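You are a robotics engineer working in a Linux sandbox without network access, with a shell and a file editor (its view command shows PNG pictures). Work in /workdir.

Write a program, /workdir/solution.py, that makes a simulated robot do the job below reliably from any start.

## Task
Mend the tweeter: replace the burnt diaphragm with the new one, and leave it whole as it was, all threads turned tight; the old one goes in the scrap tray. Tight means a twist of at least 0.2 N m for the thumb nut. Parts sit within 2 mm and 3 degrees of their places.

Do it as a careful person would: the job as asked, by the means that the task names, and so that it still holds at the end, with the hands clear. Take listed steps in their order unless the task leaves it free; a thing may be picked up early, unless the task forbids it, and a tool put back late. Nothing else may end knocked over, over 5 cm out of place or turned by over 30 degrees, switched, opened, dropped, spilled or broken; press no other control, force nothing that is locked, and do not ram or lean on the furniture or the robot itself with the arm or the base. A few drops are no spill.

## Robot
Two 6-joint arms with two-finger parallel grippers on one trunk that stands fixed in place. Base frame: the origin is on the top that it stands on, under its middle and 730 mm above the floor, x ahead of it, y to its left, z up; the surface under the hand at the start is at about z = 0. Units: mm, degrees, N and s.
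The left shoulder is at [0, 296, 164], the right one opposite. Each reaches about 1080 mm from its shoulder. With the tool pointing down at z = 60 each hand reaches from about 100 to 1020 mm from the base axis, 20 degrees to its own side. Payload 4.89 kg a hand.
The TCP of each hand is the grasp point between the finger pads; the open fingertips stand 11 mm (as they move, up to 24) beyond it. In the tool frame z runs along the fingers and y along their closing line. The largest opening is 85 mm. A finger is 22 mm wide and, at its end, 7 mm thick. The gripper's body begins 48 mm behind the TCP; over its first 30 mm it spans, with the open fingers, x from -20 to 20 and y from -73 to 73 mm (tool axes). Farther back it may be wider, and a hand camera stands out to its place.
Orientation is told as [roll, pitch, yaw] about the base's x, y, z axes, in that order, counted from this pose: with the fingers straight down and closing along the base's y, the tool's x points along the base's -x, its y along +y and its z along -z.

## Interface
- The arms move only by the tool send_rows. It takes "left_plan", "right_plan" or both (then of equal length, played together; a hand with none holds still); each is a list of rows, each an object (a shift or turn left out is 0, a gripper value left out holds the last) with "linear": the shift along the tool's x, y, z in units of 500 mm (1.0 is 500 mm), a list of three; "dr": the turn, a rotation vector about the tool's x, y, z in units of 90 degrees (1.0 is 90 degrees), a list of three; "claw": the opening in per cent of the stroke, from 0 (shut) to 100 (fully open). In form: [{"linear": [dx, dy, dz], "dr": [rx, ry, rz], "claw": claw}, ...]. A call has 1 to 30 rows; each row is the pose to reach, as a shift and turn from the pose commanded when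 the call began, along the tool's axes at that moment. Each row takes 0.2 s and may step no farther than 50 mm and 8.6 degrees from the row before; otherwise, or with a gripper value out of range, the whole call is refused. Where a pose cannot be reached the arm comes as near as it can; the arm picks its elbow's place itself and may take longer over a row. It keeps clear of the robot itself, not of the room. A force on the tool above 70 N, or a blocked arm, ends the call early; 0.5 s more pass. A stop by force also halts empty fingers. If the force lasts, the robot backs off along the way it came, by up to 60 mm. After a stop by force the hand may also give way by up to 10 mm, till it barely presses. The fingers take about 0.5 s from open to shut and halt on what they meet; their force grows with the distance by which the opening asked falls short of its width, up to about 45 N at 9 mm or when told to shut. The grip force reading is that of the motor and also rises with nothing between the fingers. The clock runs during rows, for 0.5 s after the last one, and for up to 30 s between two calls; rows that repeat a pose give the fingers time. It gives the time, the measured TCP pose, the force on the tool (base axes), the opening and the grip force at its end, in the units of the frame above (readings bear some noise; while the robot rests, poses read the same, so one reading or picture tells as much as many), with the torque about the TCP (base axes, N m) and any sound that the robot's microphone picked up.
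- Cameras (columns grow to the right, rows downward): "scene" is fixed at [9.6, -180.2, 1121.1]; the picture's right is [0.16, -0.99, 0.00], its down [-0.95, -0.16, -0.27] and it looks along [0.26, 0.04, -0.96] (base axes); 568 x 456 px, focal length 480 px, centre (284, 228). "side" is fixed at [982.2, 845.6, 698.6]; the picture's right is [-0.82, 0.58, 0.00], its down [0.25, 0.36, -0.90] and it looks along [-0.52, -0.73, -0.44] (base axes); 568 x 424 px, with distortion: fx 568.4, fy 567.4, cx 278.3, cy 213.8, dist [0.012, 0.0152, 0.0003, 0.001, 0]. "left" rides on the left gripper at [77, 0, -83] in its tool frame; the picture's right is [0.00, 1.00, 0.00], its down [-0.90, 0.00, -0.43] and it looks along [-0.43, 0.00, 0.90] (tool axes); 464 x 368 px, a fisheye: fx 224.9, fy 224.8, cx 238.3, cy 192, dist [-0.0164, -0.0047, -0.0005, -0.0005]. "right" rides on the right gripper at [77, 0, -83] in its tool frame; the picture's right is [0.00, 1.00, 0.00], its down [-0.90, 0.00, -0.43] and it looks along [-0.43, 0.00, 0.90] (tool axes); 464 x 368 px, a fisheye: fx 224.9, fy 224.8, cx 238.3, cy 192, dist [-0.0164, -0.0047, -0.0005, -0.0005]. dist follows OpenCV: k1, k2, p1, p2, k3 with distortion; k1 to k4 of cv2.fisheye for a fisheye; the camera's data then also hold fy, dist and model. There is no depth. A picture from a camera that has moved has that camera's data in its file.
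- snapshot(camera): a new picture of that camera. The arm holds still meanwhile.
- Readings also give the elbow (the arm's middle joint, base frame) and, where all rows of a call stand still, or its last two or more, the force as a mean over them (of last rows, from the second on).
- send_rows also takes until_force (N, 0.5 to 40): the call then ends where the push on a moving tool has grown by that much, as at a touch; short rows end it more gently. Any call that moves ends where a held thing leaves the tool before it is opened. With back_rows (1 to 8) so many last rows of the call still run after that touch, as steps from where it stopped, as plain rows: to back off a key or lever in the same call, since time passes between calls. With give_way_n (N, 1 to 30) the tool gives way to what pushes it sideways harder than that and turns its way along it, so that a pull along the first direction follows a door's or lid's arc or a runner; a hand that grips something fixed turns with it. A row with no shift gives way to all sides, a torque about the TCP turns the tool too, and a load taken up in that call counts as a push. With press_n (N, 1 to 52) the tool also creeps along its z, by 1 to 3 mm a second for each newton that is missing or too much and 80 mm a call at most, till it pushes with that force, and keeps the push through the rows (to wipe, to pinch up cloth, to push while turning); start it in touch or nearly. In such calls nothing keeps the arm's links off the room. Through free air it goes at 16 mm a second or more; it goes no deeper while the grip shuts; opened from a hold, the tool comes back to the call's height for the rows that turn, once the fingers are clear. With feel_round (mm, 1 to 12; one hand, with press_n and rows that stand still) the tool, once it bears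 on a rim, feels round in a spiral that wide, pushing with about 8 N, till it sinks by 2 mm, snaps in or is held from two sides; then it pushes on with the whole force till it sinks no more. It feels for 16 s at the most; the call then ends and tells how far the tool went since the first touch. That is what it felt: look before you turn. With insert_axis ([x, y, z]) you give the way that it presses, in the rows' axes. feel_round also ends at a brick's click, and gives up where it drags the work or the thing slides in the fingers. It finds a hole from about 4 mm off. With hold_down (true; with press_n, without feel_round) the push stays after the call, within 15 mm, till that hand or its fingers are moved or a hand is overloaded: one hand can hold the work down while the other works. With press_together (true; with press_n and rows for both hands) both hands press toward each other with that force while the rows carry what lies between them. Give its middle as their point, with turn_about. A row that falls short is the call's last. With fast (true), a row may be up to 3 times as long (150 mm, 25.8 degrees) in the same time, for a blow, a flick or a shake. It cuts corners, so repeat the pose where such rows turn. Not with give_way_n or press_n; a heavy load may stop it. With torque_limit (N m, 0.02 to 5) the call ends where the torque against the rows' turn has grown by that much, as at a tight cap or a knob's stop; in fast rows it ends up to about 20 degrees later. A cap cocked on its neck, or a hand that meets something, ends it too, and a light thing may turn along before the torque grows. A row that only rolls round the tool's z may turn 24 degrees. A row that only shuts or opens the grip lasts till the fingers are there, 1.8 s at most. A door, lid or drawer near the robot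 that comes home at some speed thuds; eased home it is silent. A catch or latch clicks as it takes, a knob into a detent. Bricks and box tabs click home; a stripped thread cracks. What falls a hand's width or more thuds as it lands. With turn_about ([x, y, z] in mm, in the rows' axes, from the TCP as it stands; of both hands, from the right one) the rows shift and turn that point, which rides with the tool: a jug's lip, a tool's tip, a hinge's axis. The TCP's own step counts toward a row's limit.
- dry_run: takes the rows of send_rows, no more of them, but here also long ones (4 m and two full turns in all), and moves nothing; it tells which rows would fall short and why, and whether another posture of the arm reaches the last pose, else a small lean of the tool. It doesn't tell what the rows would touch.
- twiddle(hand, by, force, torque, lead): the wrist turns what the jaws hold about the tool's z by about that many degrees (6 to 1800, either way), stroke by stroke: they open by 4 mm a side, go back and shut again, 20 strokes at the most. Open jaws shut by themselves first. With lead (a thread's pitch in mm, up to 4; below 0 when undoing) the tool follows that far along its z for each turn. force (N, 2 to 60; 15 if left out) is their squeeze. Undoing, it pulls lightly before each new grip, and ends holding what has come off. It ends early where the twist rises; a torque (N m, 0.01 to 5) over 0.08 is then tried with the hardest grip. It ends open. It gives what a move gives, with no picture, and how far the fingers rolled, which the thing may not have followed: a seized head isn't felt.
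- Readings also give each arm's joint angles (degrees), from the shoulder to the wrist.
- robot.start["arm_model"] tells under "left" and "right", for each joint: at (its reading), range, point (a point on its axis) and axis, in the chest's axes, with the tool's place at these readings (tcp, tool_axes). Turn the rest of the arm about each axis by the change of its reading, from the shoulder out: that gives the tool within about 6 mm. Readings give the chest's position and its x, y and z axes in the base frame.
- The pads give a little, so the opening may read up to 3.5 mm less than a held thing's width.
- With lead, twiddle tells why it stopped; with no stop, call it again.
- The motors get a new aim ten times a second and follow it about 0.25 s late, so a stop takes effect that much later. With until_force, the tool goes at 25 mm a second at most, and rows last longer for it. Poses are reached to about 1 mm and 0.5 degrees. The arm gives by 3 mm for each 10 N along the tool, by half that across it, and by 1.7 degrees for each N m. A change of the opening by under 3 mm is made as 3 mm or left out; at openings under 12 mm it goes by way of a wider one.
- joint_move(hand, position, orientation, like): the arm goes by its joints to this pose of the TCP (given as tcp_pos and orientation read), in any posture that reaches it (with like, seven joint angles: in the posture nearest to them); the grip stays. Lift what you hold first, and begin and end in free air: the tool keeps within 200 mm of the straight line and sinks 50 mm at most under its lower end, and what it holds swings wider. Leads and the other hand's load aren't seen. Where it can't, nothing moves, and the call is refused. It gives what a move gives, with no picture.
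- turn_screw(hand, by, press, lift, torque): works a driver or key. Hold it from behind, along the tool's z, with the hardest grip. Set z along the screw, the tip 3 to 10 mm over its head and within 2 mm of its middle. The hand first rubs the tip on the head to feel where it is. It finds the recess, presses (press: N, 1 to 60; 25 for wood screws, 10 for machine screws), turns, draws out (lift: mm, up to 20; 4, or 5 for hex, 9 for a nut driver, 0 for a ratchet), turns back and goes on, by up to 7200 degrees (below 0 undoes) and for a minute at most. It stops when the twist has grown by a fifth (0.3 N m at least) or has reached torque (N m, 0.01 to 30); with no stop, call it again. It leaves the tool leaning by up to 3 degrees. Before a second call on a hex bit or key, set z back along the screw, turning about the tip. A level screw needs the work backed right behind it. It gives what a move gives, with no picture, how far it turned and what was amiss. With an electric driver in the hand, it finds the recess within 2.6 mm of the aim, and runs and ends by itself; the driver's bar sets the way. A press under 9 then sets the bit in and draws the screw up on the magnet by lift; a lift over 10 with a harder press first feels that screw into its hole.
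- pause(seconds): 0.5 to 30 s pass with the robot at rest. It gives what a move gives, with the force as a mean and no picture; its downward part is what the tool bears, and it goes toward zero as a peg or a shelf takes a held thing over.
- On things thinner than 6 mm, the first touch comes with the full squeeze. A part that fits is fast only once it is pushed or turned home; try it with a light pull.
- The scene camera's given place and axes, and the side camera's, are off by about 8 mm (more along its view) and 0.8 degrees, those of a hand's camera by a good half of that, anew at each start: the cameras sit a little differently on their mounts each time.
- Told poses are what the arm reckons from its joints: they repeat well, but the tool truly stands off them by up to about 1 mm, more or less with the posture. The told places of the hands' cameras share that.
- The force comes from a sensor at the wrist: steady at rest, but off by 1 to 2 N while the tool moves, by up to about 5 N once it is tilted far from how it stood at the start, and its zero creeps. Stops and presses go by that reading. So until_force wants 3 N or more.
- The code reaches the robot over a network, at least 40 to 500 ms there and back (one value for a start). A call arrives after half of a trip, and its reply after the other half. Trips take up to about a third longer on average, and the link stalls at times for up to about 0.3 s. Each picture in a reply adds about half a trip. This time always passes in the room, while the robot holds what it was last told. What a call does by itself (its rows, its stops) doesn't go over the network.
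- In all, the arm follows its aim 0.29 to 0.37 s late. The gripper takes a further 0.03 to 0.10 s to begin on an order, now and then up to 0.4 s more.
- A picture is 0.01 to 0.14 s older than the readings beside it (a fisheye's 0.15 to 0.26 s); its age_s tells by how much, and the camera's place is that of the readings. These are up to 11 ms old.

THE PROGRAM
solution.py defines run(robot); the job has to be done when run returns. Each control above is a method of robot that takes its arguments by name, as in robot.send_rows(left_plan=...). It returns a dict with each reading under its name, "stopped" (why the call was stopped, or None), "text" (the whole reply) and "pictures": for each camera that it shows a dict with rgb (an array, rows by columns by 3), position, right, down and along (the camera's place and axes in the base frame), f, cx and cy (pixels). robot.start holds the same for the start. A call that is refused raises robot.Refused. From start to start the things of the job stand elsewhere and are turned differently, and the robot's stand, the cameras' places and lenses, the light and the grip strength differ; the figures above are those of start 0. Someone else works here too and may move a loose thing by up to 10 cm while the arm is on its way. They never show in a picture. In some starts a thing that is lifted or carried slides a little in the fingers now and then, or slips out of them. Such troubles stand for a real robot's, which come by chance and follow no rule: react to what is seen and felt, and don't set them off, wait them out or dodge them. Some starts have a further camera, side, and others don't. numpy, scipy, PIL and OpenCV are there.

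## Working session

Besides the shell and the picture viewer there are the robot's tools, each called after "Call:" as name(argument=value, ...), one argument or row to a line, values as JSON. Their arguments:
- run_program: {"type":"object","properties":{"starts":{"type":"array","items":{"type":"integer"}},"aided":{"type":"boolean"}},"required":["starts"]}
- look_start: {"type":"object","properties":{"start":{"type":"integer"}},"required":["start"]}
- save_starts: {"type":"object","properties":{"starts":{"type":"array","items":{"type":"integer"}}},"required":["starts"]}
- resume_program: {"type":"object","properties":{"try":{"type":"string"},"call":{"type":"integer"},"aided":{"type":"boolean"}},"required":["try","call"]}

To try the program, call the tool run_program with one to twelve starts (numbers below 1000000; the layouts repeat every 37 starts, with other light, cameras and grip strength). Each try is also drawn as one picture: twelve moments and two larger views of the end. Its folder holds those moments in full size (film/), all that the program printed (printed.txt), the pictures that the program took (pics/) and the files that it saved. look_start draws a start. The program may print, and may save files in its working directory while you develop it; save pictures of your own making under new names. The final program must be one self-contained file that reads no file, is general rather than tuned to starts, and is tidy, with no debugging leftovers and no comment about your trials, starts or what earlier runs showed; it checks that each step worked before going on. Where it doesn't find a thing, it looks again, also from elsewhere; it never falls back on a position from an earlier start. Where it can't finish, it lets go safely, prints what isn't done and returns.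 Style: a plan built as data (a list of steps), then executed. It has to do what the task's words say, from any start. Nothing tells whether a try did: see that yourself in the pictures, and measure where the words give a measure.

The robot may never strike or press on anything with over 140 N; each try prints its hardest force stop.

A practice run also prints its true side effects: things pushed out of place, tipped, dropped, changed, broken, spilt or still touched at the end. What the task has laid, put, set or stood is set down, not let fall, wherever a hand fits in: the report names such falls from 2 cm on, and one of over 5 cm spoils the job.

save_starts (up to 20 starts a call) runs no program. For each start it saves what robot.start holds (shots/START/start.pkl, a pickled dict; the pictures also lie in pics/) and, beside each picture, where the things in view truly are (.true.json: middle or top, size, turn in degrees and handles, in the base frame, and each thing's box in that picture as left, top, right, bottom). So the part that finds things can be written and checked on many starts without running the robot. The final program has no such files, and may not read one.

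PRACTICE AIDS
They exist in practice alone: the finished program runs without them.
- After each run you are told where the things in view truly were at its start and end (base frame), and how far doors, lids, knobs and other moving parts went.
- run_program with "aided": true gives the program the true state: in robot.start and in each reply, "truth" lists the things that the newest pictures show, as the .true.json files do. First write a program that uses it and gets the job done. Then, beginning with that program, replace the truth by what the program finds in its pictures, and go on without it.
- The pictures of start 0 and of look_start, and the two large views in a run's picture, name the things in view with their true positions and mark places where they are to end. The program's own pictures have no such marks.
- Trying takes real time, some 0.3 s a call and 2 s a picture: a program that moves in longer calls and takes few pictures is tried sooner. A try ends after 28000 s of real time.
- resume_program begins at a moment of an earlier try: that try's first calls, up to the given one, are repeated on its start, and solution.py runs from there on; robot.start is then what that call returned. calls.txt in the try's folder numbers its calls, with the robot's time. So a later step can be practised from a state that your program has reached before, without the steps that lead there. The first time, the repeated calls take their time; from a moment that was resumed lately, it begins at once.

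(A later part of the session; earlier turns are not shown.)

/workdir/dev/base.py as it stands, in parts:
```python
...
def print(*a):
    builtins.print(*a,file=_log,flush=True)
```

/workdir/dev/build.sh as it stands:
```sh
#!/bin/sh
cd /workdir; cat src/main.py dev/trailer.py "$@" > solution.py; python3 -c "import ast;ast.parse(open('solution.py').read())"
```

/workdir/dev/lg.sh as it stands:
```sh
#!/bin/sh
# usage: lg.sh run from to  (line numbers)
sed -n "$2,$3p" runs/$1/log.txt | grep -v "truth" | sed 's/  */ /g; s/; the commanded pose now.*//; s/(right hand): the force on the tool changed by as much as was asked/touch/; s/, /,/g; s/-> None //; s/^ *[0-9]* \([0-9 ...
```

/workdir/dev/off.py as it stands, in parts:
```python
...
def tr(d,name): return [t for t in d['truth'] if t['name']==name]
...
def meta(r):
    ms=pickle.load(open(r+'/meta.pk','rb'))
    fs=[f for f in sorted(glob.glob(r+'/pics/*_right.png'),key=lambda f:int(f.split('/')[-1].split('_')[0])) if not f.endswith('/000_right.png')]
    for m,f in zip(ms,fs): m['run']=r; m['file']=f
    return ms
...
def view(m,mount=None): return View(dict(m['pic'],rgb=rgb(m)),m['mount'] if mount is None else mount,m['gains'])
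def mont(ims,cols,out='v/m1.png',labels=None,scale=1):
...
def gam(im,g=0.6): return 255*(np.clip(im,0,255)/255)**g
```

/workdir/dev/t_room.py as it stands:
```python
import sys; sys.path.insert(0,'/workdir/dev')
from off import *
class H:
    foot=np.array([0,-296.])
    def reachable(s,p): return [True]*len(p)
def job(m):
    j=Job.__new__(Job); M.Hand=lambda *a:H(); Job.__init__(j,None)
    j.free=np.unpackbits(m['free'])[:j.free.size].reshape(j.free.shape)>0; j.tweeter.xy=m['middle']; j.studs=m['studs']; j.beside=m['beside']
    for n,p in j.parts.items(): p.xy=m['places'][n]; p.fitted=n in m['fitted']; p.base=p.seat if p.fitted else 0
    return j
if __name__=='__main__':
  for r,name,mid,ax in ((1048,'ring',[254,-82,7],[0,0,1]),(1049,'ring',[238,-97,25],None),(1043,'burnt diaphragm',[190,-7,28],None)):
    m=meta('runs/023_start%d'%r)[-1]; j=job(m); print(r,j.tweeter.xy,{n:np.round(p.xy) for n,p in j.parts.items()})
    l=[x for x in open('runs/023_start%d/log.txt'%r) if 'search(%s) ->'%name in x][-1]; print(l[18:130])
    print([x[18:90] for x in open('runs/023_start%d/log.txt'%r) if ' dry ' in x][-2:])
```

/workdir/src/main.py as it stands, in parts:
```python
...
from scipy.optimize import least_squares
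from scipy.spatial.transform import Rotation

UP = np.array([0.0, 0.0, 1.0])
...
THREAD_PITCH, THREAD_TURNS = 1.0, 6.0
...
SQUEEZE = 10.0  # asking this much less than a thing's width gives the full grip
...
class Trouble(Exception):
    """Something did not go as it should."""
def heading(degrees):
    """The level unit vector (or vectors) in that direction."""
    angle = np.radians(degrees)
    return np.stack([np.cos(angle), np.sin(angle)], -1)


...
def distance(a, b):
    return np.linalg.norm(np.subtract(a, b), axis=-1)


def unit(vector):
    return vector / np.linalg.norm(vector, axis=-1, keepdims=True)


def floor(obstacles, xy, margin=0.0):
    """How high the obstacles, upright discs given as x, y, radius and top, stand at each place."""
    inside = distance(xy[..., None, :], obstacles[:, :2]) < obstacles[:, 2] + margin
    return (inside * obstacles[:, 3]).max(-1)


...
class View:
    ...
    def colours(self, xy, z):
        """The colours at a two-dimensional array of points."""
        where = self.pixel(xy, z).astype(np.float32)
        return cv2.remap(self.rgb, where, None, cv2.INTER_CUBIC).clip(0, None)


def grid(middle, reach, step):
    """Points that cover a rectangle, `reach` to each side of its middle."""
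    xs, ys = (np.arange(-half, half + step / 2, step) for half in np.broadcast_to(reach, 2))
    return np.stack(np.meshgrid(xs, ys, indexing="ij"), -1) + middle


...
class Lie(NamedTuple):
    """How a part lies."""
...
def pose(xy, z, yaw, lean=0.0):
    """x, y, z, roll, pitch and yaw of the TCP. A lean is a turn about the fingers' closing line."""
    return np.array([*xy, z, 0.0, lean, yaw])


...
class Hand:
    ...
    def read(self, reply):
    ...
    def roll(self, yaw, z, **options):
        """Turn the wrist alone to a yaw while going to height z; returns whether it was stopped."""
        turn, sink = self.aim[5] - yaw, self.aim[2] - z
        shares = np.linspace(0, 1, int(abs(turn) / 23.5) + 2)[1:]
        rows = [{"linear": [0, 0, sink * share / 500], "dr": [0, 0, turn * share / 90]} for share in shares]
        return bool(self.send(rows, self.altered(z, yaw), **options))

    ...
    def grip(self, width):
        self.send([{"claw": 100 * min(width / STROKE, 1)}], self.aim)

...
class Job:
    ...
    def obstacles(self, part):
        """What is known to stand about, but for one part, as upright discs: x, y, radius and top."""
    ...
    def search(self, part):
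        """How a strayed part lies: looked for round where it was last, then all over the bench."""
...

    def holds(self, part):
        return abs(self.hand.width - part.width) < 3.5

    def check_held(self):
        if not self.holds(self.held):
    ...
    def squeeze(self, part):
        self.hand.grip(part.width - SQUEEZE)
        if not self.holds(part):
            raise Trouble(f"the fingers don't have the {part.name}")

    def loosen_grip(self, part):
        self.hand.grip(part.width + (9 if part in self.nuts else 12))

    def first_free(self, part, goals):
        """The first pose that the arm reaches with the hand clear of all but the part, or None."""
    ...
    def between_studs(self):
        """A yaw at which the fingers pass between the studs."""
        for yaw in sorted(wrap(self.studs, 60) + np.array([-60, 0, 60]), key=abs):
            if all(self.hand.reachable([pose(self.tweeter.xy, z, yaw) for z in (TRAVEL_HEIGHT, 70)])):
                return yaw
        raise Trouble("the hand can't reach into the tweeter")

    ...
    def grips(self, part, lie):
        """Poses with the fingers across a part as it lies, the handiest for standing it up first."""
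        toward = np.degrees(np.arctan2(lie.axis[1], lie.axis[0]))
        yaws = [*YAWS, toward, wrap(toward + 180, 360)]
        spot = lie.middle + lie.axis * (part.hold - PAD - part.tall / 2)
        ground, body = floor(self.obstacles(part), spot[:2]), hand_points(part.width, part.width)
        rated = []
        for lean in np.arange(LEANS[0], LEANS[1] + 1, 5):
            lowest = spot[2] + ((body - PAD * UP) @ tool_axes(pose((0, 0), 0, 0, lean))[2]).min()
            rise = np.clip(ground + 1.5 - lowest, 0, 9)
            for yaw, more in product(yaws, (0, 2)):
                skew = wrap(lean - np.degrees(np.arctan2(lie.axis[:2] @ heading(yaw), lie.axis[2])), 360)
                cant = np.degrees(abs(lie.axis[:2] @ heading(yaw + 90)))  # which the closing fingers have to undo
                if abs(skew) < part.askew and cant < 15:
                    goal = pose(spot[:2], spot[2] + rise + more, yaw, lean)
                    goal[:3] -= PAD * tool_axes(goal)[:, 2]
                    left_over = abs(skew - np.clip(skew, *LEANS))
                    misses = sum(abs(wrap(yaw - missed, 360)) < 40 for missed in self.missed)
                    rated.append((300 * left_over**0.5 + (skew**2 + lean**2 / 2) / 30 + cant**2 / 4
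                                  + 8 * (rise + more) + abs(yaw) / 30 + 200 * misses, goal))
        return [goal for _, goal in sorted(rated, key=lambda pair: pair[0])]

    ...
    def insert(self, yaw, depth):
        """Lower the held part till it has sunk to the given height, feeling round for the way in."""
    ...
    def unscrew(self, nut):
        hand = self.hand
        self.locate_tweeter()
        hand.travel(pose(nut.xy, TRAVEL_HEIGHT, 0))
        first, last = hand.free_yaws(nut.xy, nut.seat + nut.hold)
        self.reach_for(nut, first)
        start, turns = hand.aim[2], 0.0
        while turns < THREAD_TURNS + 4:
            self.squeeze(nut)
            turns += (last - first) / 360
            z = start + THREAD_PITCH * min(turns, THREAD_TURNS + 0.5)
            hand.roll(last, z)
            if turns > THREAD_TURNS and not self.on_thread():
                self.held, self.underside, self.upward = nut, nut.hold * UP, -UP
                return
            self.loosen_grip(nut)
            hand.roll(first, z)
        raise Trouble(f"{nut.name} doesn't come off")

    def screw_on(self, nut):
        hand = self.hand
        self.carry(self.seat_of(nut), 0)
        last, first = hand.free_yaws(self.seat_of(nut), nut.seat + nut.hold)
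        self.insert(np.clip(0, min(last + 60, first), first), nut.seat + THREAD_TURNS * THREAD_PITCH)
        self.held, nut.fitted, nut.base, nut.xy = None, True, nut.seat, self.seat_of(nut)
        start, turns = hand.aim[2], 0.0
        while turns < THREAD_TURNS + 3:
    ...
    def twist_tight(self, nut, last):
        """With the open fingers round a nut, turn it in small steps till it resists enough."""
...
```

```bash
cd /workdir; sh dev/lg.sh 024_start1053 520 537; echo ....; sh dev/lg.sh 024_start1060 385 411; echo ....;  sh dev/lg.sh 024_start1061 700 790
```

```text
741 grip(16.00) A[-0.4 -0.1 -0.7 0. ] P[301.2,72.8,44.7] O[0.0,0.0,0.0] F[-0.12,0.02,-0.01] T[0.01,0.0,0.0] w25.6 gf34
741 underside [ 0.42 0. 44.7 ] upward [ 0. 0. -1.]
741 screw_on(nut 1)
741 carry([387.96 9.61],0,0.00)
747 dry right hand would fall short: row 26,27 (row 26: joint 6 at its end (1 is at the shoulder); short by 1.0 mm and 34.0 degrees; another posture of the arm reaches th
747 free_yaws([387.96 9.61],123) -> [-120.30 171.70] A[-0.5 0. 0.3 0. ] P[388.5,9.6,149.4] O[0.0,0.0,0.0] F[-0.4,0.4,-0.9] T[-0.06,-0.04,-0.01] w25.6 gf33
747 insert(0.00,85.00)
747 carry([387.98 9.36],0.00,0.00)
750 feel(144.70,5,4) -> False A[-0.4 -0.4 -0.3 0. ] P[388.4,9.8,145.0] O[0.0,0.0,0.0] F[-0.3,0.6,-0.7] T[-0.09,0.01,0.0] w25.6 gf34
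755 ! stopped in row 3 (right hand): the held thing left the tool; the commanded pose is now the measured one
758 settle([387.98 9.36 141.7 0. 0. 0. ],[ 0.42 0. 44.7 ]) A[-0.1 0.2 -1.6 0. ] P[388.6,9.0,143.3] O[0.1,0.0,0.0] F[0.2,0.3,0.1] T[-0.08,0.0,0.01] w16.1 gf0
759 ! stopped in row 3 touch
759 feel(126.70,1,3) -> True A[-0. 0.2 0. 0. ] P[388.5,9.0,143.3] O[0.0,0.0,0.0] F[-0.3,0.2,0.2] T[-0.05,0.0,0.01] w16.1 gf0
759 TROUBLE in insert the nut 1 slipped out of the fingers A[-0. 0.2 0. 0. ] P[388.5,9.0,143.3] O[0.0,0.0,0.0] F[-0.3,0.2,0.2] T[-0.05,0.0,0.01] w16.1 gf0
759 TROUBLE in screw_on the nut 1 slipped out of the fingers A[-0. 0.2 0. 0. ] P[388.5,9.0,143.3] O[0.0,0.0,0.0] F[-0.3,0.2,0.2] T[-0.05,0.0,0.01] w16.1 gf0
759 FAILED the nut 1 slipped out of the fingers
759 ===== tidy_up middle [396.5 -35.59] studs 100.69425759091973 lead [ 0.02 -0.26]
760 grip(26.10) A[-0. 0.2 0. 0. ] P[388.5,9.0,143.3] O[0.1,0.0,0.0] F[-0.18,0.3,-0.27] T[-0.04,0.01,0.01] w25.9 gf0
....
675 release(new diaphragm,0) A[ 0.1 -0.2 0.4 0.2] P[419.5,-111.8,54.2] O[-0.1,-13.5,-0.2] F[0.0,-0.4,-0.8] T[0.03,-0.03,-0.03] w70.4 gf0
679 find blue 20 base 0 score 0.92 [ 424.16 -112.33] [-0.18 -0.57]
679 ===== refit new diaphragm middle [247.05 -39.25] studs 17.117815323174 lead [0. 0.]
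679 locate_tweeter()
679 locate(tweeter)
682 find pale 36 base 0.0 score 0.96 [247.24 -39.14] [0.19 0.11]
682 threefold 17.01
682 between_studs() -> 17.01 A[0.3 0.6 0.4 0.1] P[321.9,-41.6,169.6] O[-0.2,-0.3,-0.1] F[-0.1,0.2,-0.3] T[-0.03,-0.02,-0.04] w70.4 gf0
685 find blue 20 base 0 score 0.90 [ 424.19 -112.38] [ 0.04 -0.05]
685 reach_for(new diaphragm,0)
687 grip(71.00) A[-0.2 -0.1 -0.2 0.1] P[499.5,-114.0,170.2] O[-0.1,-0.1,-0.1] F[-0.59,0.08,-0.08] T[-0.01,-0.11,-0.05] w70.4 gf0
692 settle([ 424.19 -112.38 53. 0. 0. 0. ]) A[ 0.2 -0.1 0.3 0.1] P[424.0,-112.3,52.7] O[-0.1,-0.1,-0.1] F[0.0,0.0,-0.2] T[-0.02,-0.02,-0.02] w70.4 gf0
692 find blue 20 base 0 score 0.79 [ 424.31 -111.94] [0.11 0.44]
696 feel(25,3,5) -> False A[-0.1 -0.3 -0.3 0.1] P[424.3,-112.1,25.3] O[-0.1,-0.1,-0.1] F[-0.1,-0.1,0.1] T[-0.02,-0.01,-0.02] w70.4 gf0
697 grip(48.00) A[-0.1 -0.2 -0.6 0.1] P[424.3,-112.2,25.6] O[-0.1,-0.1,-0.1] F[-0.28,-0.04,0.72] T[-0.06,-0.05,-0.03] w58.0 gf40
697 underside [ 0.15 0. 25.6 ] upward [-0. 0. -1.]
697 insert(17.01,48)
697 carry([247.24 -39.14],17.01,0.00)
705 TROUBLE in carry the new diaphragm slipped out of the fingers A[-0.2 -0.1 -0.1 0. ] P[247.4,-39.0,122.7] O[-0.1,-0.1,17.0] F[-0.1,0.0,-0.3] T[-0.03,-0.02,-0.03] w52.4
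705 TROUBLE in insert the new diaphragm slipped out of the fingers A[-0.2 -0.1 -0.1 0. ] P[247.4,-39.0,122.7] O[-0.1,-0.1,17.0] F[-0.1,0.0,-0.3] T[-0.03,-0.02,-0.03] w52.
705 FAILED the new diaphragm slipped out of the fingers
705 ===== tidy_up middle [247.24 -39.14] studs 17.009646305814385 lead [0. 0.]
707 grip(62.40) A[-0.2 -0.1 0. 0. ] P[247.4,-39.0,122.6] O[-0.1,-0.1,17.0] F[-0.12,0.0,-0.11] T[-0.03,-0.02,-0.03] w62.0 gf0
....
1043 roll(158.80,123.40) -> False A[ 0.1 0.3 -0.1 -2.8] P[200.1,-46.3,123.5] O[0.0,-0.2,161.6] F[-0.3,-0.1,0.2] T[-0.03,-0.02,0.2] w25.6 gf31
1044 roll(156.80,123.40) -> False A[ 0.1 0.3 -0.1 -2.9] P[200.1,-46.3,123.5] O[0.0,-0.2,159.7] F[-0.3,0.0,0.7] T[-0.03,-0.02,0.2] w25.6 gf30
1045 roll(154.80,123.40) -> False A[ 0.2 0.3 -0.1 -2.6] P[200.0,-46.3,123.5] O[0.0,-0.2,157.4] F[-0.4,0.0,0.1] T[-0.03,-0.09,0.24] w25.6 gf30
1046 roll(152.80,123.40) -> False A[ 0.2 0.2 -0.1 -3. ] P[200.0,-46.2,123.5] O[0.0,-0.2,155.8] F[-0.1,-0.3,0.2] T[0.01,-0.02,0.27] w25.6 gf30
1047 roll(150.80,123.40) -> False A[ 0.3 0.2 -0.1 -3. ] P[199.9,-46.2,123.5] O[0.0,-0.2,153.8] F[-0.1,-0.2,0.3] T[0.03,0.01,0.3] w25.6 gf30
1048 roll(148.80,123.40) -> False A[ 0.3 0.1 -0.1 -2.9] P[199.9,-46.1,123.5] O[0.0,-0.2,151.7] F[-0.5,0.0,0.7] T[-0.06,-0.06,0.32] w25.6 gf30
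1049 roll(146.80,123.40) -> False A[ 0.4 -0.1 -0.2 -2.9] P[199.8,-45.9,123.6] O[0.0,-0.2,149.7] F[0.3,0.2,0.4] T[-0.04,0.04,0.34] w25.6 gf30
1050 grip(35) A[ 0.4 -0.1 -0.1 -2.4] P[199.8,-45.9,123.5] O[0.0,-0.2,149.2] F[-0.1,0.01,0.48] T[-0.05,-0.02,-0.02] w35.6 gf0
1052 ===== refit nut 3 middle [232.3 -78.89] studs 13.326454386115074 lead [-0.1 -0.6]
1052 locate_tweeter()
1052 locate(cover)
1057 find light 5.6 base 48 score 0.94 [231.69 -78.47] [-0.6 0.42]
1057 threefold 14.04
1057 between_studs() -> 13.33 A[-1.5 -4. 0.2 -2.2] P[311.3,-75.5,169.8] O[0.2,0.2,2.2] F[-0.5,0.0,0.3] T[-0.06,-0.04,-0.02] w35.6 gf0
1059 FAILED the hand didn't get to its place (None)
1059 ===== refit nut 3 middle [231.69 -78.47] studs 13.326454386115074 lead [-0.1 -0.6]
1059 locate_tweeter()
1059 locate(cover)
1060 find light 5.6 base 48 score 0.94 [231.94 -78.6 ] [ 0.25 -0.13]
1060 threefold 13.97
1060 between_studs() -> 13.33 A[ 0. 1.8 0. -2.2] P[303.9,-80.8,170.0] O[0.1,0.1,2.2] F[0.2,0.0,0.3] T[-0.03,0.01,-0.02] w35.6 gf0
1063 find not_mat 12.5 base 0 score 0.97 [ 264.45 -220.09] [ 0.14 -0.46]
1063 reach_for(nut 3,0)
1064 grip(39.00) A[-0.1 0.1 0.1 -2.2] P[347.4,-220.3,169.9] O[0.2,0.2,2.2] F[-0.11,0.14,0.45] T[-0.02,0.01,-0.01] w39.6 gf0
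1076 settle([ 264.45 -220.09 64. 0. 0. 0. ]) A[-0.2 0.2 0.6 -0.2] P[264.7,-220.5,63.4] O[0.2,0.2,0.4] F[0.1,0.3,0.0] T[-0.09,0.05,0.0] w39.6 gf0
1076 find not_mat 12.5 base 0 score 0.98 [ 263.99 -219.5 ] [-0.46 0.59]
1078 feel(44,3,5) -> False A[-0.4 0.1 0.2 -0.2] P[264.9,-220.4,43.8] O[0.2,0.2,0.4] F[-0.4,0.0,0.6] T[-0.03,-0.06,-0.02] w39.2 gf0
1080 grip(16.00) A[-0.3 0.1 0.2 -0.2] P[264.8,-220.4,43.8] O[0.2,0.2,0.4] F[-0.28,-0.04,0.73] T[0.06,0.02,-0.02] w25.6 gf30
1080 underside [ 0.2 0. 43.8] upward [ 0. 0. -1.]
1080 screw_on(nut 3)
1080 carry([ 218.74 -122.67],0,0.00)
1086 dry right hand would fall short: row 26,27 (row 26: joint 6 at its end (1 is at the shoulder); short by 2.0 mm and 34.0 degrees; another posture of the arm reaches t
1086 free_yaws([ 218.74 -122.67],123) -> [-120.10 171.90] A[-0.6 0.1 0.2 0.1] P[219.3,-122.8,164.6] O[0.0,0.1,-0.1] F[-0.1,-0.1,-0.8] T[-0.01,0.0,-0.02] w25.6 gf30
1086 insert(0.00,85.00)
1086 carry([ 218.65 -123.26],0.00,0.00)
1090 feel(143.80,5,4) -> False A[-0.1 -0.2 -0.1 0.1] P[218.7,-123.1,143.9] O[-0.1,0.1,-0.1] F[-0.1,0.1,0.2] T[-0.04,0.0,-0.01] w25.6 gf30
1095 settle([ 218.65 -123.26 140.8 0. 0. 0. ],[ 0.2 0. 43.8]) A[ 0.1 -0.2 -0.1 0.1] P[218.7,-123.1,140.9] O[-0.1,0.1,-0.1] F[0.3,0.1,-0.3] T[-0.06,0.07,-0.01] w25.6 gf30
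1098 ! stopped in row 11 touch
1098 feel(125.80,1,3) -> True A[-0.7 0. 0. 0.1] P[219.5,-123.3,131.7] O[-0.1,0.0,-0.1] F[1.3,-0.6,-0.1] T[-0.03,-0.05,-0.02] w25.6 gf31
1101 settle([ 218.45 -123.26 135.8 0. 0. 0. ],[ 0.2 0. 43.8]) A[-0.3 -0.1 -0.7 0.1] P[218.9,-123.2,136.5] O[-0.1,0.1,-0.1] F[0.2,0.1,-0.2] T[-0.04,0.05,-0.01] w25.6 gf31
1103 ! stopped in row 7 touch
1103 feel(125.80,1,3) -> True A[-0.9 0.2 0. 0.1] P[219.5,-123.5,131.8] O[-0.1,0.1,-0.1] F[0.8,0.0,-0.2] T[-0.05,-0.07,-0.01] w25.6 gf30
1108 settle([ 218.35 -123.16 135.8 0. 0. 0. ],[ 0.2 0. 43.8]) A[-0.2 -0.2 0. 0.1] P[218.7,-123.0,135.8] O[-0.1,0.1,-0.1] F[-0.1,-0.2,-0.1] T[0.01,0.0,-0.01] w25.6 gf30
1110 ! stopped in row 7 touch
1110 feel(125.80,1,3) -> True A[-0.7 -0.1 0. 0.1] P[219.2,-123.1,132.1] O[-0.1,0.1,-0.1] F[1.2,-0.4,0.7] T[-0.07,0.0,-0.01] w25.6 gf30
1113 settle([ 218.15 -123.36 135.8 0. 0. 0. ],[ 0.2 0. 43.8]) A[-0.2 -0.2 -0.3 0.1] P[218.5,-123.2,136.1] O[-0.1,0.1,-0.1] F[0.1,0.0,-0.2] T[-0.06,0.0,-0.01] w25.6 gf30
1115 ! stopped in row 6 touch
1115 feel(125.80,1,3) -> True A[-0.2 -0.1 0. 0.1] P[218.5,-123.3,132.7] O[-0.1,0.1,-0.1] F[0.3,-0.2,0.9] T[-0.01,0.06,-0.01] w25.6 gf30
1118 settle([ 218.45 -122.56 135.8 0. 0. 0. ],[ 0.2 0. 43.8]) A[-0.2 0. -0.5 0.1] P[218.8,-122.6,136.3] O[-0.1,0.1,-0.1] F[0.0,0.4,-0.4] T[-0.1,0.0,-0.02] w25.6 gf30
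1120 ! stopped in row 6 touch
1120 feel(125.80,1,3) -> True A[-0.3 -0.1 0. 0.1] P[218.9,-122.5,132.8] O[-0.1,0.1,-0.1] F[0.4,0.3,1.0] T[-0.07,0.06,-0.01] w25.6 gf30
1122 settle([ 218.45 -124.16 135.8 0. 0. 0. ],[ 0.2 0. 43.8]) A[ 0.1 -0.3 0.1 0.1] P[218.5,-123.9,135.7] O[-0.1,0.1,-0.1] F[0.2,-0.1,0.0] T[-0.05,0.03,0.0] w25.6 gf30
1124 ! stopped in row 5 touch
1124 feel(125.80,1,3) -> True A[-0.7 -0.4 0. 0.1] P[219.3,-123.8,133.1] O[0.0,0.0,-0.1] F[1.7,-0.3,-0.6] T[0.05,0.04,-0.04] w25.6 gf31
1133 settle([ 218.25 -124.16 135.8 0. 0. 0. ],[ 0.2 0. 43.8]) A[ 0.1 0.3 -0.7 0.1] P[218.3,-124.7,136.5] O[0.0,0.1,-0.1] F[0.0,0.0,0.0] T[-0.04,0.0,-0.01] w25.6 gf30
1135 ! stopped in row 5 touch
1135 feel(125.80,1,3) -> True A[0.2 0.1 0. 0.1] P[218.2,-124.5,134.3] O[0.0,0.1,-0.1] F[0.5,0.5,0.6] T[-0.06,0.03,-0.02] w25.6 gf30
1139 settle([ 217.75 -122.76 135.8 0. 0. 0. ],[ 0.2 0. 43.8]) A[-0.2 -0.1 -0.5 0.1] P[218.1,-122.7,136.3] O[0.0,0.1,-0.1] F[0.0,0.3,-0.3] T[-0.09,0.02,-0.02] w25.6 gf30
1140 ! stopped in row 5 touch
1140 feel(125.80,1,3) -> True A[-0.2 0. 0. 0.1] P[218.1,-122.8,134.4] O[0.0,0.1,-0.1] F[-0.2,-0.2,0.9] T[-0.03,0.01,-0.01] w25.6 gf30
1143 settle([ 219.45 -122.46 135.8 0. 0. 0. ],[ 0.2 0. 43.8]) A[-0.2 -0.1 -0.1 0.1] P[219.8,-122.4,135.9] O[0.0,0.1,-0.1] F[-0.4,0.2,-0.4] T[-0.04,-0.04,-0.01] w25.6 gf31
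1144 ! stopped in row 5 touch
1144 feel(125.80,1,3) -> True A[-0.4 0.3 0. 0.1] P[220.0,-122.8,133.7] O[-0.1,0.1,-0.1] F[-0.3,-0.3,0.5] T[-0.16,-0.04,-0.03] w25.6 gf31
1154 settle([ 218.45 -124.06 135.8 0. 0. 0. ],[ 0.2 0. 43.8]) A[ 0.2 -0.1 -0.5 -0.2] P[218.4,-124.0,136.3] O[0.0,0.0,0.2] F[0.1,-0.2,-0.2] T[-0.02,0.02,-0.01] w25.6 gf30
1156 ! stopped in row 5 touch
1156 feel(125.80,1,3) -> True A[ 0.1 -0.1 0. -0.2] P[218.5,-124.0,134.4] O[0.0,0.0,0.2] F[0.2,-0.1,0.4] T[-0.02,0.02,-0.02] w25.6 gf30
1162 settle([ 217.45 -123.56 135.8 0. 0. 0. ],[ 0.2 0. 43.8]) A[ 0. -0.2 0.3 -0.2] P[217.6,-123.4,135.5] O[0.0,0.0,0.2] F[0.2,0.3,-0.3] T[-0.09,0.04,-0.03] w25.6 gf30
1164 ! stopped in row 4 touch
1164 feel(125.80,1,3) -> True A[-0.3 -0.1 0. -0.2] P[217.9,-123.5,134.3] O[0.0,0.0,0.2] F[0.0,0.3,0.6] T[-0.08,-0.01,0.01] w25.6 gf30
1166 settle([ 219.15 -122.06 135.8 0. 0. 0. ],[ 0.2 0. 43.8]) A[-0.1 0. 0.1 -0.2] P[219.4,-122.1,135.7] O[0.0,0.0,0.2] F[0.2,0.4,-0.2] T[-0.08,0.04,-0.02] w25.6 gf30
1168 ! stopped in row 4 touch
1168 feel(125.80,1,3) -> True A[ 0. 0.1 0. -0.2] P[219.3,-122.2,134.4] O[0.0,0.0,0.2] F[0.0,0.2,1.0] T[-0.08,0.03,-0.03] w25.6 gf30
1170 settle([ 219.05 -124.56 135.8 0. 0. 0. ],[ 0.2 0. 43.8]) A[-0.2 0.2 0.2 0.3] P[219.4,-124.8,135.6] O[0.1,0.0,-0.3] F[0.3,0.5,0.1] T[-0.13,0.04,-0.01] w25.6 gf30
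1172 ! stopped in row 7 touch
1172 feel(125.80,1,3) -> True A[-0.1 -0.4 0. 0.3] P[219.3,-124.2,131.2] O[0.1,0.1,-0.3] F[-0.1,0.2,1.0] T[-0.03,0.01,-0.01] w25.6 gf30
1176 settle([ 218.05 -121.96 135.8 0. 0. 0. ],[ 0.2 0. 43.8]) A[0. 0.1 0. 0.3] P[218.2,-122.1,135.8] O[0.1,0.0,-0.3] F[0.1,0.2,0.1] T[-0.07,0.01,-0.01] w25.6 gf37
1177 ! stopped in row 4 touch
1177 feel(125.80,1,3) -> True A[-0.2 0. 0. 0.3] P[218.4,-122.0,134.8] O[0.1,0.0,-0.3] F[0.3,-0.2,0.5] T[-0.03,0.05,-0.02] w25.6 gf38
1177 TROUBLE in insert the nut 3 doesn't go in A[-0.2 0. 0. 0.3] P[218.4,-122.0,134.8] O[0.1,0.0,-0.3] F[0.3,-0.2,0.5] T[-0.03,0.05,-0.02] w25.6 gf38
1177 TROUBLE in screw_on the nut 3 doesn't go in A[-0.2 0. 0. 0.3] P[218.4,-122.0,134.8] O[0.1,0.0,-0.3] F[0.3,-0.2,0.5] T[-0.03,0.05,-0.02] w25.6 gf38
1177 FAILED the nut 3 doesn't go in
1177 ===== tidy_up middle [231.94 -78.6 ] studs 13.326454386115074 lead [-0.1 -0.6]
1177 free_spot(nut 3) -> [ 264. -220.] A[-0.2 0. 0. 0.3] P[218.4,-122.0,134.8] O[0.1,0.0,-0.3] F[0.3,-0.2,0.5] T[-0.03,0.05,-0.02] w25.6 gf38
1177 set_down([ 264. -220.],0)
1177 first_free(nut 3,gen) -> [ 264.25 -220. 48.83 0. 0. 0. ] A[-0.2 0. 0. 0.3] P[218.4,-122.0,134.8] O[0.1,0.0,-0.3] F[0.3,-0.2,0.5] T[-0.03,0.05,-0.02] w25.6 gf38
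1177 carry([ 264.25 -220. ],0.00,0)
1188 feel(51.83,5,4) -> False A[ 0.3 -0.3 -0.1 0.3] P[264.0,-219.7,51.9] O[0.1,0.0,-0.3] F[0.1,-0.3,0.4] T[0.0,0.04,-0.01] w25.6 gf37
```

```bash
cd /workdir; sh dev/lg.sh 024_start1061 668 701; grep -h "stopped in row" runs/024_start1061/log.txt | cut -c22-260 | sed 's/row [0-9]*/row N/; s/^ *//' | sort | uniq -c
```

```text
988 roll(-108.70,126.97) -> False A[-0.1 0.5 0.1 -0.2] P[200.3,-46.5,126.9] O[0.2,0.1,-108.5] F[-0.3,0.1,0.4] T[-0.03,0.02,0.02] w25.6 gf33
989 grip(35) A[-0.1 0.5 0.1 -0.1] P[200.3,-46.5,126.9] O[0.2,0.0,-108.6] F[-0.13,-0.27,0.27] T[0.05,0.0,0.01] w35.6 gf0
992 roll(170.80,126.97) -> False A[-0.1 0.3 0.3 0. ] P[200.3,-46.3,126.7] O[0.1,-0.2,170.8] F[-0.2,0.1,0.4] T[-0.05,-0.01,-0.01] w35.6 gf0
994 grip(16.00) A[-0.1 0.4 0.2 0. ] P[200.3,-46.4,126.8] O[0.1,-0.2,170.8] F[-0.24,-0.3,0.59] T[-0.04,-0.02,-0.02] w25.9 gf31
997 roll(-108.70,126.19) -> False A[-0.2 0.5 0.1 -0.3] P[200.4,-46.5,126.1] O[0.0,0.0,-108.4] F[0.1,-0.1,0.5] T[-0.03,0.03,0.02] w25.9 gf30
998 grip(35) A[-0.2 0.5 0.1 -0.2] P[200.4,-46.5,126.1] O[0.0,0.0,-108.5] F[-0.01,-0.06,0.35] T[-0.03,0.0,-0.01] w35.6 gf0
1001 roll(170.80,126.19) -> False A[-0.2 0.3 -0.3 -0.3] P[200.4,-46.3,126.5] O[0.2,-0.2,171.1] F[-0.2,0.3,0.4] T[-0.08,-0.04,-0.01] w35.6 gf0
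1002 grip(16.00) A[-0.2 0.3 -0.4 -0.3] P[200.4,-46.3,126.6] O[0.2,-0.1,171.1] F[-0.24,-0.17,0.32] T[-0.04,-0.03,0.0] w25.9 gf34
1006 roll(-108.70,125.42) -> False A[-0.1 0.5 -0.4 -0.1] P[200.3,-46.5,125.8] O[0.2,0.1,-108.6] F[-0.4,0.4,0.1] T[-0.08,-0.03,0.03] w25.9 gf34
1007 grip(35) A[-0.1 0.5 -0.4 -0. ] P[200.3,-46.5,125.8] O[0.2,0.1,-108.7] F[-0.12,0.28,0.14] T[-0.1,-0.04,0.0] w35.6 gf0
1010 roll(170.80,125.42) -> False A[-0.1 0.3 -0.2 -0.2] P[200.3,-46.3,125.6] O[0.1,-0.2,171.0] F[0.2,0.1,0.4] T[-0.05,0.03,-0.02] w35.6 gf0
1012 grip(16.00) A[-0.2 0.3 -0.3 -0.3] P[200.4,-46.3,125.7] O[0.1,-0.2,171.1] F[0.18,-0.18,0.47] T[-0.08,0.01,-0.02] w25.6 gf37
1016 roll(-108.70,124.64) -> False A[-0.1 0.5 -0.3 -0.2] P[200.3,-46.5,124.9] O[0.1,0.0,-108.5] F[-0.2,0.0,0.1] T[-0.02,-0.01,0.01] w25.6 gf38
1017 grip(35) A[-0.1 0.5 -0.3 -0.1] P[200.3,-46.5,124.9] O[0.1,0.0,-108.6] F[-0.16,-0.3,0.06] T[0.03,0.0,-0.01] w35.3 gf0
1020 roll(170.80,124.64) -> False A[-0.1 0.4 -0.1 -0.2] P[200.3,-46.4,124.7] O[0.2,-0.1,171.0] F[-0.2,-0.2,0.2] T[-0.02,-0.02,-0.01] w35.3 gf0
1021 grip(16.00) A[-0.1 0.3 -0.2 -0.3] P[200.3,-46.3,124.8] O[0.1,-0.1,171.1] F[-0.02,0.33,0.44] T[-0.06,-0.02,0.0] w25.9 gf31
1024 roll(-108.70,123.86) -> False A[ 0.1 0.4 0.1 -0.3] P[200.1,-46.4,123.8] O[0.1,0.0,-108.4] F[-0.6,0.1,0.2] T[-0.01,-0.07,0.0] w25.9 gf31
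1026 grip(35) A[ 0.1 0.4 0.1 -0.2] P[200.1,-46.4,123.8] O[0.1,0.0,-108.5] F[-0.02,0.03,0.36] T[-0.03,0.01,-0.03] w35.6 gf0
1029 roll(170.80,123.86) -> False A[ 0.2 0.4 0.4 -0.2] P[200.0,-46.4,123.5] O[0.1,-0.1,171.0] F[0.0,0.2,0.5] T[-0.05,0.0,0.0] w35.6 gf0
1030 grip(16.00) A[ 0.2 0.3 0.2 -0.2] P[200.0,-46.3,123.7] O[0.0,-0.1,171.0] F[-0.02,0.31,0.29] T[-0.04,0.07,0.0] w25.6 gf33
1032 ! stopped in row 6 (right hand): the torque grew by the amount asked; the commanded pose is now the measured one
1032 roll(-108.70,123.60) -> True A[-0.1 0.2 0. 0. ] P[200.3,-46.2,123.4] O[0.0,-0.1,69.3] F[-1.2,-0.1,0.0] T[-0.03,-0.26,-0.21] w25.6 gf34
1033 grip(35) A[-0.1 0.2 0. -2.3] P[200.3,-46.2,123.4] O[0.0,-0.1,71.6] F[-0.17,-0.07,0.45] T[0.0,-0.04,0.0] w35.3 gf0
1035 roll(170.80,123.40) -> False A[-0.2 0.3 0. -2.4] P[200.4,-46.3,123.4] O[0.1,-0.1,173.2] F[-0.3,0.3,0.0] T[-0.07,-0.05,-0.02] w35.3 gf0
1035 twist_tight(nut 2,-108.70)
1036 rest() A[-0.2 0.3 -0.1 -2.3] P[200.4,-46.3,123.5] O[0.1,-0.1,173.1] F[-0.14,0.2,0.23] T[-0.03,-0.04,-0.01] w35.3 gf0
1037 grip(16.00) A[-0.1 0.4 -0.1 -2.3] P[200.3,-46.4,123.5] O[0.1,-0.1,173.1] F[-0.33,-0.28,0.83] T[0.08,-0.07,-0.05] w25.9 gf31
1038 roll(168.80,123.40) -> False A[-0.1 0.4 -0.1 -2.8] P[200.3,-46.4,123.5] O[0.1,-0.1,171.6] F[-0.2,-0.8,1.2] T[-0.08,0.01,0.2] w25.9 gf31
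1039 roll(166.80,123.40) -> False A[-0.1 0.4 -0.1 -3. ] P[200.3,-46.4,123.5] O[0.1,-0.1,169.8] F[0.8,0.9,0.3] T[-0.16,-0.03,0.29] w25.9 gf31
1040 roll(164.80,123.40) -> False A[-0.1 0.4 -0.1 -2.8] P[200.3,-46.4,123.5] O[0.1,-0.2,167.6] F[0.0,-0.7,0.9] T[0.06,0.03,0.26] w25.9 gf30
1041 roll(162.80,123.40) -> False A[ 0. 0.4 -0.1 -2.9] P[200.2,-46.4,123.5] O[0.1,-0.2,165.7] F[-0.2,-0.2,0.6] T[-0.02,0.01,0.26] w25.9 gf31
1042 roll(160.80,123.40) -> False A[ 0. 0.3 -0.1 -2.7] P[200.2,-46.3,123.5] O[0.0,-0.2,163.5] F[-0.2,0.1,0.6] T[-0.02,-0.02,0.24] w25.9 gf31
1043 roll(158.80,123.40) -> False A[ 0.1 0.3 -0.1 -2.8] P[200.1,-46.3,123.5] O[0.0,-0.2,161.6] F[-0.3,-0.1,0.2] T[-0.03,-0.02,0.2] w25.6 gf31
1044 roll(156.80,123.40) -> False A[ 0.1 0.3 -0.1 -2.9] P[200.1,-46.3,123.5] O[0.0,-0.2,159.7] F[-0.3,0.0,0.7] T[-0.03,-0.02,0.2] w25.6 gf30
     46 ! stopped in row N (right hand): the force on the tool changed by as much as was asked; the commanded pose now lies on the row's line, as far along as the tool got
      3 ! stopped in row N (right hand): the torque grew by the amount asked; the commanded pose is now the measured one
```

```bash
cd /workdir; python3 - <<'E'
import glob,re,numpy as np
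# yaw offset aim-now right after twist_tight (next state line after a '=====')
o=[]
for f in sorted(glob.glob('runs/0[12]*/log.txt')):
    L=open(f).read().split('\n')
    for i,l in enumerate(L):
        if 'between_studs() ->' in l or 'free_yaws' in l:
            m=re.search(r'A\[([^\]]*)\]',l)
            if m:
                a=np.array(m[1].split(),float)
                if len(a)==4 and abs(a[3])>0.9: o.append((f[5:-8],i,a))
print(len(o))
for x in o[:60]: print(*x)
E
```

```text
13
019_start1003 729 [ 1.3  3.  -0.2 -2.2]
019_start1006 668 [ 2.1  0.1 -0.1 -1.2]
019_start1022 642 [ 1.9  0.   0.1 -3.5]
021_start1019 664 [0.6 0.  0.2 1.1]
021_start1019 841 [ 2.8 -1.7  0.6 -2.1]
024_start1051 896 [ 0.5 -0.3 -0.5 -1. ]
024_start1052 704 [-0.6 -2.8  0.7 -1.1]
024_start1052 792 [ 0.4 -1.9  0.4 -1. ]
024_start1052 876 [-0.2  1.1  0.4 -1. ]
024_start1053 1071 [ 2.5  2.1 -0.6 -2.6]
024_start1058 573 [-1.1 -1.7  0.3 -1. ]
024_start1061 713 [-1.5 -4.   0.2 -2.2]
024_start1061 721 [ 0.   1.8  0.  -2.2]
```

```bash
cd /workdir; sed -n 405,416p runs/024_start1060/log.txt | cut -c1-330; grep -n "slipped out" runs/0*/log.txt | grep "TROUBLE in \(carry\|set_down\|insert\)" | sed 's/A\[.*P\[/P[/; s/ O\[.*\] w/ w/; s/  */ /g' | cut -c1-200 | awk -F: '!s[$1 int($2/4)]++'
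```

```text
 357  697.6  1221  insert(17.01, 48)
 357  697.6  1221    carry([247.24 -39.14], 17.01, 0.00)
 360  705.6  1237      TROUBLE in carry the new diaphragm slipped out of the fingers A[-0.2 -0.1 -0.1  0. ] P[247.4, -39.0, 122.7] O[-0.1, -0.1, 17.0] F[-0.1, 0.0, -0.3] T[-0.03, -0.02, -0.03] w52.4 gf20
 360  705.6  1237    TROUBLE in insert the new diaphragm slipped out of the fingers A[-0.2 -0.1 -0.1  0. ] P[247.4, -39.0, 122.7] O[-0.1, -0.1, 17.0] F[-0.1, 0.0, -0.3] T[-0.03, -0.02, -0.03] w52.4 gf20
 360  705.6  1237  FAILED the new diaphragm slipped out of the fingers
 360  705.6  1237  ===== tidy_up middle [247.24 -39.14] studs 17.009646305814385 lead [0. 0.]
 361  707.1  1239  grip(62.40) -> None A[-0.2 -0.1  0.   0. ] P[247.4, -39.0, 122.6] O[-0.1, -0.1, 17.0] F[-0.12, 0.0, -0.11] T[-0.03, -0.02, -0.03] w62.0 gf0
 362  709.1  1242  retrieve(new diaphragm)
 362  709.1  1242    search(new diaphragm)
 366  713.1  1248        truth magne[247,-39,45]/-73/0 diaph[248,-41,61]/-5/4 ring[297,-188,7]/-90/0 cover[413,8,25]/-90/0 nut[352,-140,17]/-74/0 nut[137,-132,17]/-170/0 nut[220,-180,17]/-72/0 burnt[234,202,15]/-90/0 stick[-35,110,28]/163/0
 368  715.6  1251        truth magne[247,-39,45]/-73/0 diaph[248,-41,61]/-5/4 ring[297,-188,7]/-90/0 cover[413,8,25]/-90/0 nut[352,-140,17]/-74/0 nut[137,-132,17]/-170/0 nut[220,-180,17]/-72/0 burnt[234,202,15]/-90/0 stick[-35,110,28]/163/0 key[65,290,3]/-86/0
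 370  718.3  1256        truth magne[247,-39,45]/-73/0 diaph[248,-41,61]/-5/4 ring[297,-188,7]/-90/0 cover[413,8,25]/-90/0 nut[352,-140,17]/-74/0 nut[137,-132,17]/-170/0 nut[220,-180,17]/-72/0 burnt[234,202,15]/-90/0 stick[-35,110,28]/163/0
runs/024_start1053/log.txt:533: 501 759.5 1416 TROUBLE in insert the nut 1 slipped out of the fingers P[388.5, 9.0, 143.3] w16.1 gf0
runs/024_start1060/log.txt:407: 360 705.6 1237 TROUBLE in carry the new diaphragm slipped out of the fingers P[247.4, -39.0, 122.7] w52.4 gf20
runs/024_start1060/log.txt:408: 360 705.6 1237 TROUBLE in insert the new diaphragm slipped out of the fingers P[247.4, -39.0, 122.7] w52.4 gf20
```

```bash
cd /workdir; export OMP_NUM_THREADS=1; python3 - <<'E'
s=open('src/main.py').read()
def rep(a,b):
    global s
    assert s.count(a)==1,a
    s=s.replace(a,b)
rep("""from scipy.spatial.transform import Rotation
""","""from scipy.spatial.distance import cdist
from scipy.spatial.transform import Rotation
""")
rep("""    inside = distance(xy[..., None, :], obstacles[:, :2]) < obstacles[:, 2] + margin
    return (inside * obstacles[:, 3]).max(-1)
""","""    inside = cdist(xy.reshape(-1, 2), obstacles[:, :2]) < obstacles[:, 2] + margin
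    return (inside * obstacles[:, 3]).max(1).reshape(xy.shape[:-1])
""")
rep("""    def holds(self, part):
        return abs(self.hand.width - part.width) < 3.5
""","""    def holds(self, part):
        \"\"\"Whether a part still keeps the fingers apart, even if it has slid in them.\"\"\"
        return self.hand.width > part.width - SQUEEZE + 2
""")
rep("""        self.hand.grip(part.width - SQUEEZE)
        if not self.holds(part):
""","""        self.hand.grip(part.width - SQUEEZE)
        if abs(self.hand.width - part.width) > 3.5:
""")
rep("""            rise = np.clip(ground + 1.5 - lowest, 0, 9)
            for yaw, more in product(yaws, (0, 2)):
""","""            rises = np.unique((max(ground + 1.5 - lowest, 0) + np.array([0, 2, 6])).clip(0, 11))
            for yaw, rise, aside in product(yaws, rises, (0, -6, 6)):
""")
rep("""                    goal = pose(spot[:2], spot[2] + rise + more, yaw, lean)
""","""                    goal = pose(spot[:2] + aside * heading(yaw), spot[2] + rise, yaw, lean)
""")
rep("""                                  + 8 * (rise + more) + abs(yaw) / 30 + 200 * misses, goal))
""","""                                  + 8 * (rise + abs(aside)) + abs(yaw) / 30 + 200 * misses, goal))
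""")
rep("""            self.loosen_grip(nut)
            hand.roll(first, hand.aim[2])
            if snug:
                break
            self.squeeze(nut)
        if abs(turns - THREAD_TURNS) > 1.5:
            raise Trouble(f"{nut.name} didn't run down its thread")
        self.twist_tight(nut, last)
""","""            self.loosen_grip(nut)
            if snug:
                hand.aim[5] = hand.yaw  # the wrist springs back after a stop
                break
            hand.roll(first, z)
            self.squeeze(nut)
        if abs(turns - THREAD_TURNS) > 1.5:
            raise Trouble(f"{nut.name} didn't run down its thread")
        hand.roll(first, hand.aim[2])
        self.twist_tight(nut, last)
""")
open('src/main.py','w').write(s)
E
cat > dev/t_grips2.py <<'E'
import sys; sys.path.insert(0,'/workdir/dev')
from t_room import *
import time
def full(r):
    ms=meta(r); j=job(ms[-1])
    for m in ms:
        for t in m['truth'] or []:
            if t['name']=='scrap tray': j.scrap_tray.xy=np.array(t['centre'][:2],float); j.scrap_tray.corner=t['yaw']+45
            if t['name']=='white spares tray': j.spares_tray.xy=np.array(t['centre'][:2],float); j.spares_tray.corner=t['yaw']+45
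    return j
for r,name,mid,a in ((1054,'nut 3',[319,-169.7,11],[-0.06,0.96,0.27]),(1059,'ring',[313,-97,65.3],[0.23,0.28,0.93])):
    j=full('runs/024_start%d'%r); p=j.parts[name]; p.astray=True
    t=time.time(); g=j.grips(p,Lie(1,np.array(mid,float),unit(np.array(a)))); t1=time.time(); goal=j.first_free(p,g)
    print(name,len(g),goal,'idx',None if goal is None else [i for i,x in enumerate(g) if x is goal],'%.1f %.1f'%(t1-t,time.time()-t1))
E
python3 dev/t_grips2.py; python3 dev/t_grips.py
```

```text
nut 3 1188 [ 318.71 -165.12   35.97    0.      0.    -86.42] idx [535] 0.1 2.1
ring 2772 [312.77 -97.28  86.37   0.     0.   -90.  ] idx [993] 0.2 3.9
[201.97  24.63] {'nut 1': array([ 157., -112.]), 'nut 2': array([ 233., -116.]), 'nut 3': array([297., -83.]), 'cover': array([367., -27.]), 'ring': array([254., -82.]), 'burnt diaphragm': array([178., 185.]), 'new diaphragm': array([202.,  25.])}
(214, 4)
ring [0. 0. 1.] 5148 [ 330. -100.   22.    0.    0.    0.] idx [0] 0.2 0.0
ring [0.87 0.5  0.  ] 1584 [338.93 -94.84  40.31   0.    45.    30.  ] idx [6] 0.1 0.0
ring [-0.22  0.26  0.94] 2772 [328.43 -98.13  29.82   0.   -10.   -50.  ] idx [1] 0.1 0.0
new diaphragm [0. 0. 1.] 5148 [ 330. -100.   25.    0.    0.    0.] idx [0] 0.2 0.0
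new diaphragm [ 0.26  0.22 -0.94] 2754 [336.27 -88.55  23.35   0.    60.    60.  ] idx [6] 0.1 0.0
new diaphragm [ 0.  0. -1.] 4914 [ 336.93 -112.     22.      0.     60.    -60.  ] idx [8] 0.2 0.0
nut 1 [ 0.  0. -1.] 4680 [ 336.93 -112.     23.03    0.     60.    -60.  ] idx [8] 0.2 0.0
nut 1 [0.33 0.92 0.21] 1188 [337.87 -78.37  25.35   0.    50.    70.  ] idx [0] 0.1 0.0
nut 1 [0. 0. 1.] 5148 [ 330. -100.   44.    0.    0.    0.] idx [0] 0.2 0.0
cover [0. 0. 1.] 1638 [ 330. -100.   57.    0.    0.    0.] idx [0] 0.1 0.0
cover [0.32 0.38 0.87] 594 [338.82 -89.49  74.32   0.    20.    50.  ] idx [0] 0.1 0.0
burnt diaphragm [-0.42  0.    0.91] 2376 [232.66 185.    44.67   0.    -5.     0.  ] idx [248] 0.1 1.0
```

```bash
cd /workdir; export OMP_NUM_THREADS=1; cp src/main.py dev/main_v5.py; grep -l "cover\[[^]]*\]/-\?[0-9]*/1[0-9][0-9]" runs/*/log.txt; grep -oh "cover\[[^]]*\]/-\?[0-9]*/[0-9][0-9][0-9]\? " runs/*/log.txt | sort | uniq -c | sort -k1 -n -r | head -30; cat > dev/t_flip.py <<'E'
import sys; sys.path.insert(0,'/workdir/dev')
from off import *
ims=[]
for r in ('024_start1050','024_start1056'):
    ms=[m for m in meta('runs/'+r) if 'search(cover)' in m['stack']][4:8]
    for m in ms[:3]:
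        c=tr(m,'back cover')[0]['centre']; ims.append(gam(view(m).colours(grid(np.array(c[:2]),80,0.4),49),0.6))
mont(ims,3)
E
python3 dev/t_flip.py
```

```text
runs/020_start1014/log.txt
runs/024_start1050/log.txt
runs/024_start1056/log.txt
     63 cover[201,-54,61]/-84/49 
     45 cover[382,-28,25]/-80/180 
     45 cover[345,33,25]/10/180 
     15 cover[347,-268,27]/114/174 
     10 cover[266,-114,50]/-151/28 
      9 cover[277,-81,87]/-45/12 
      9 cover[167,-67,62]/-107/49 
      9 cover[157,-138,84]/-56/11 
      6 cover[298,-115,63]/-73/57 
      6 cover[281,-126,61]/-176/49 
```

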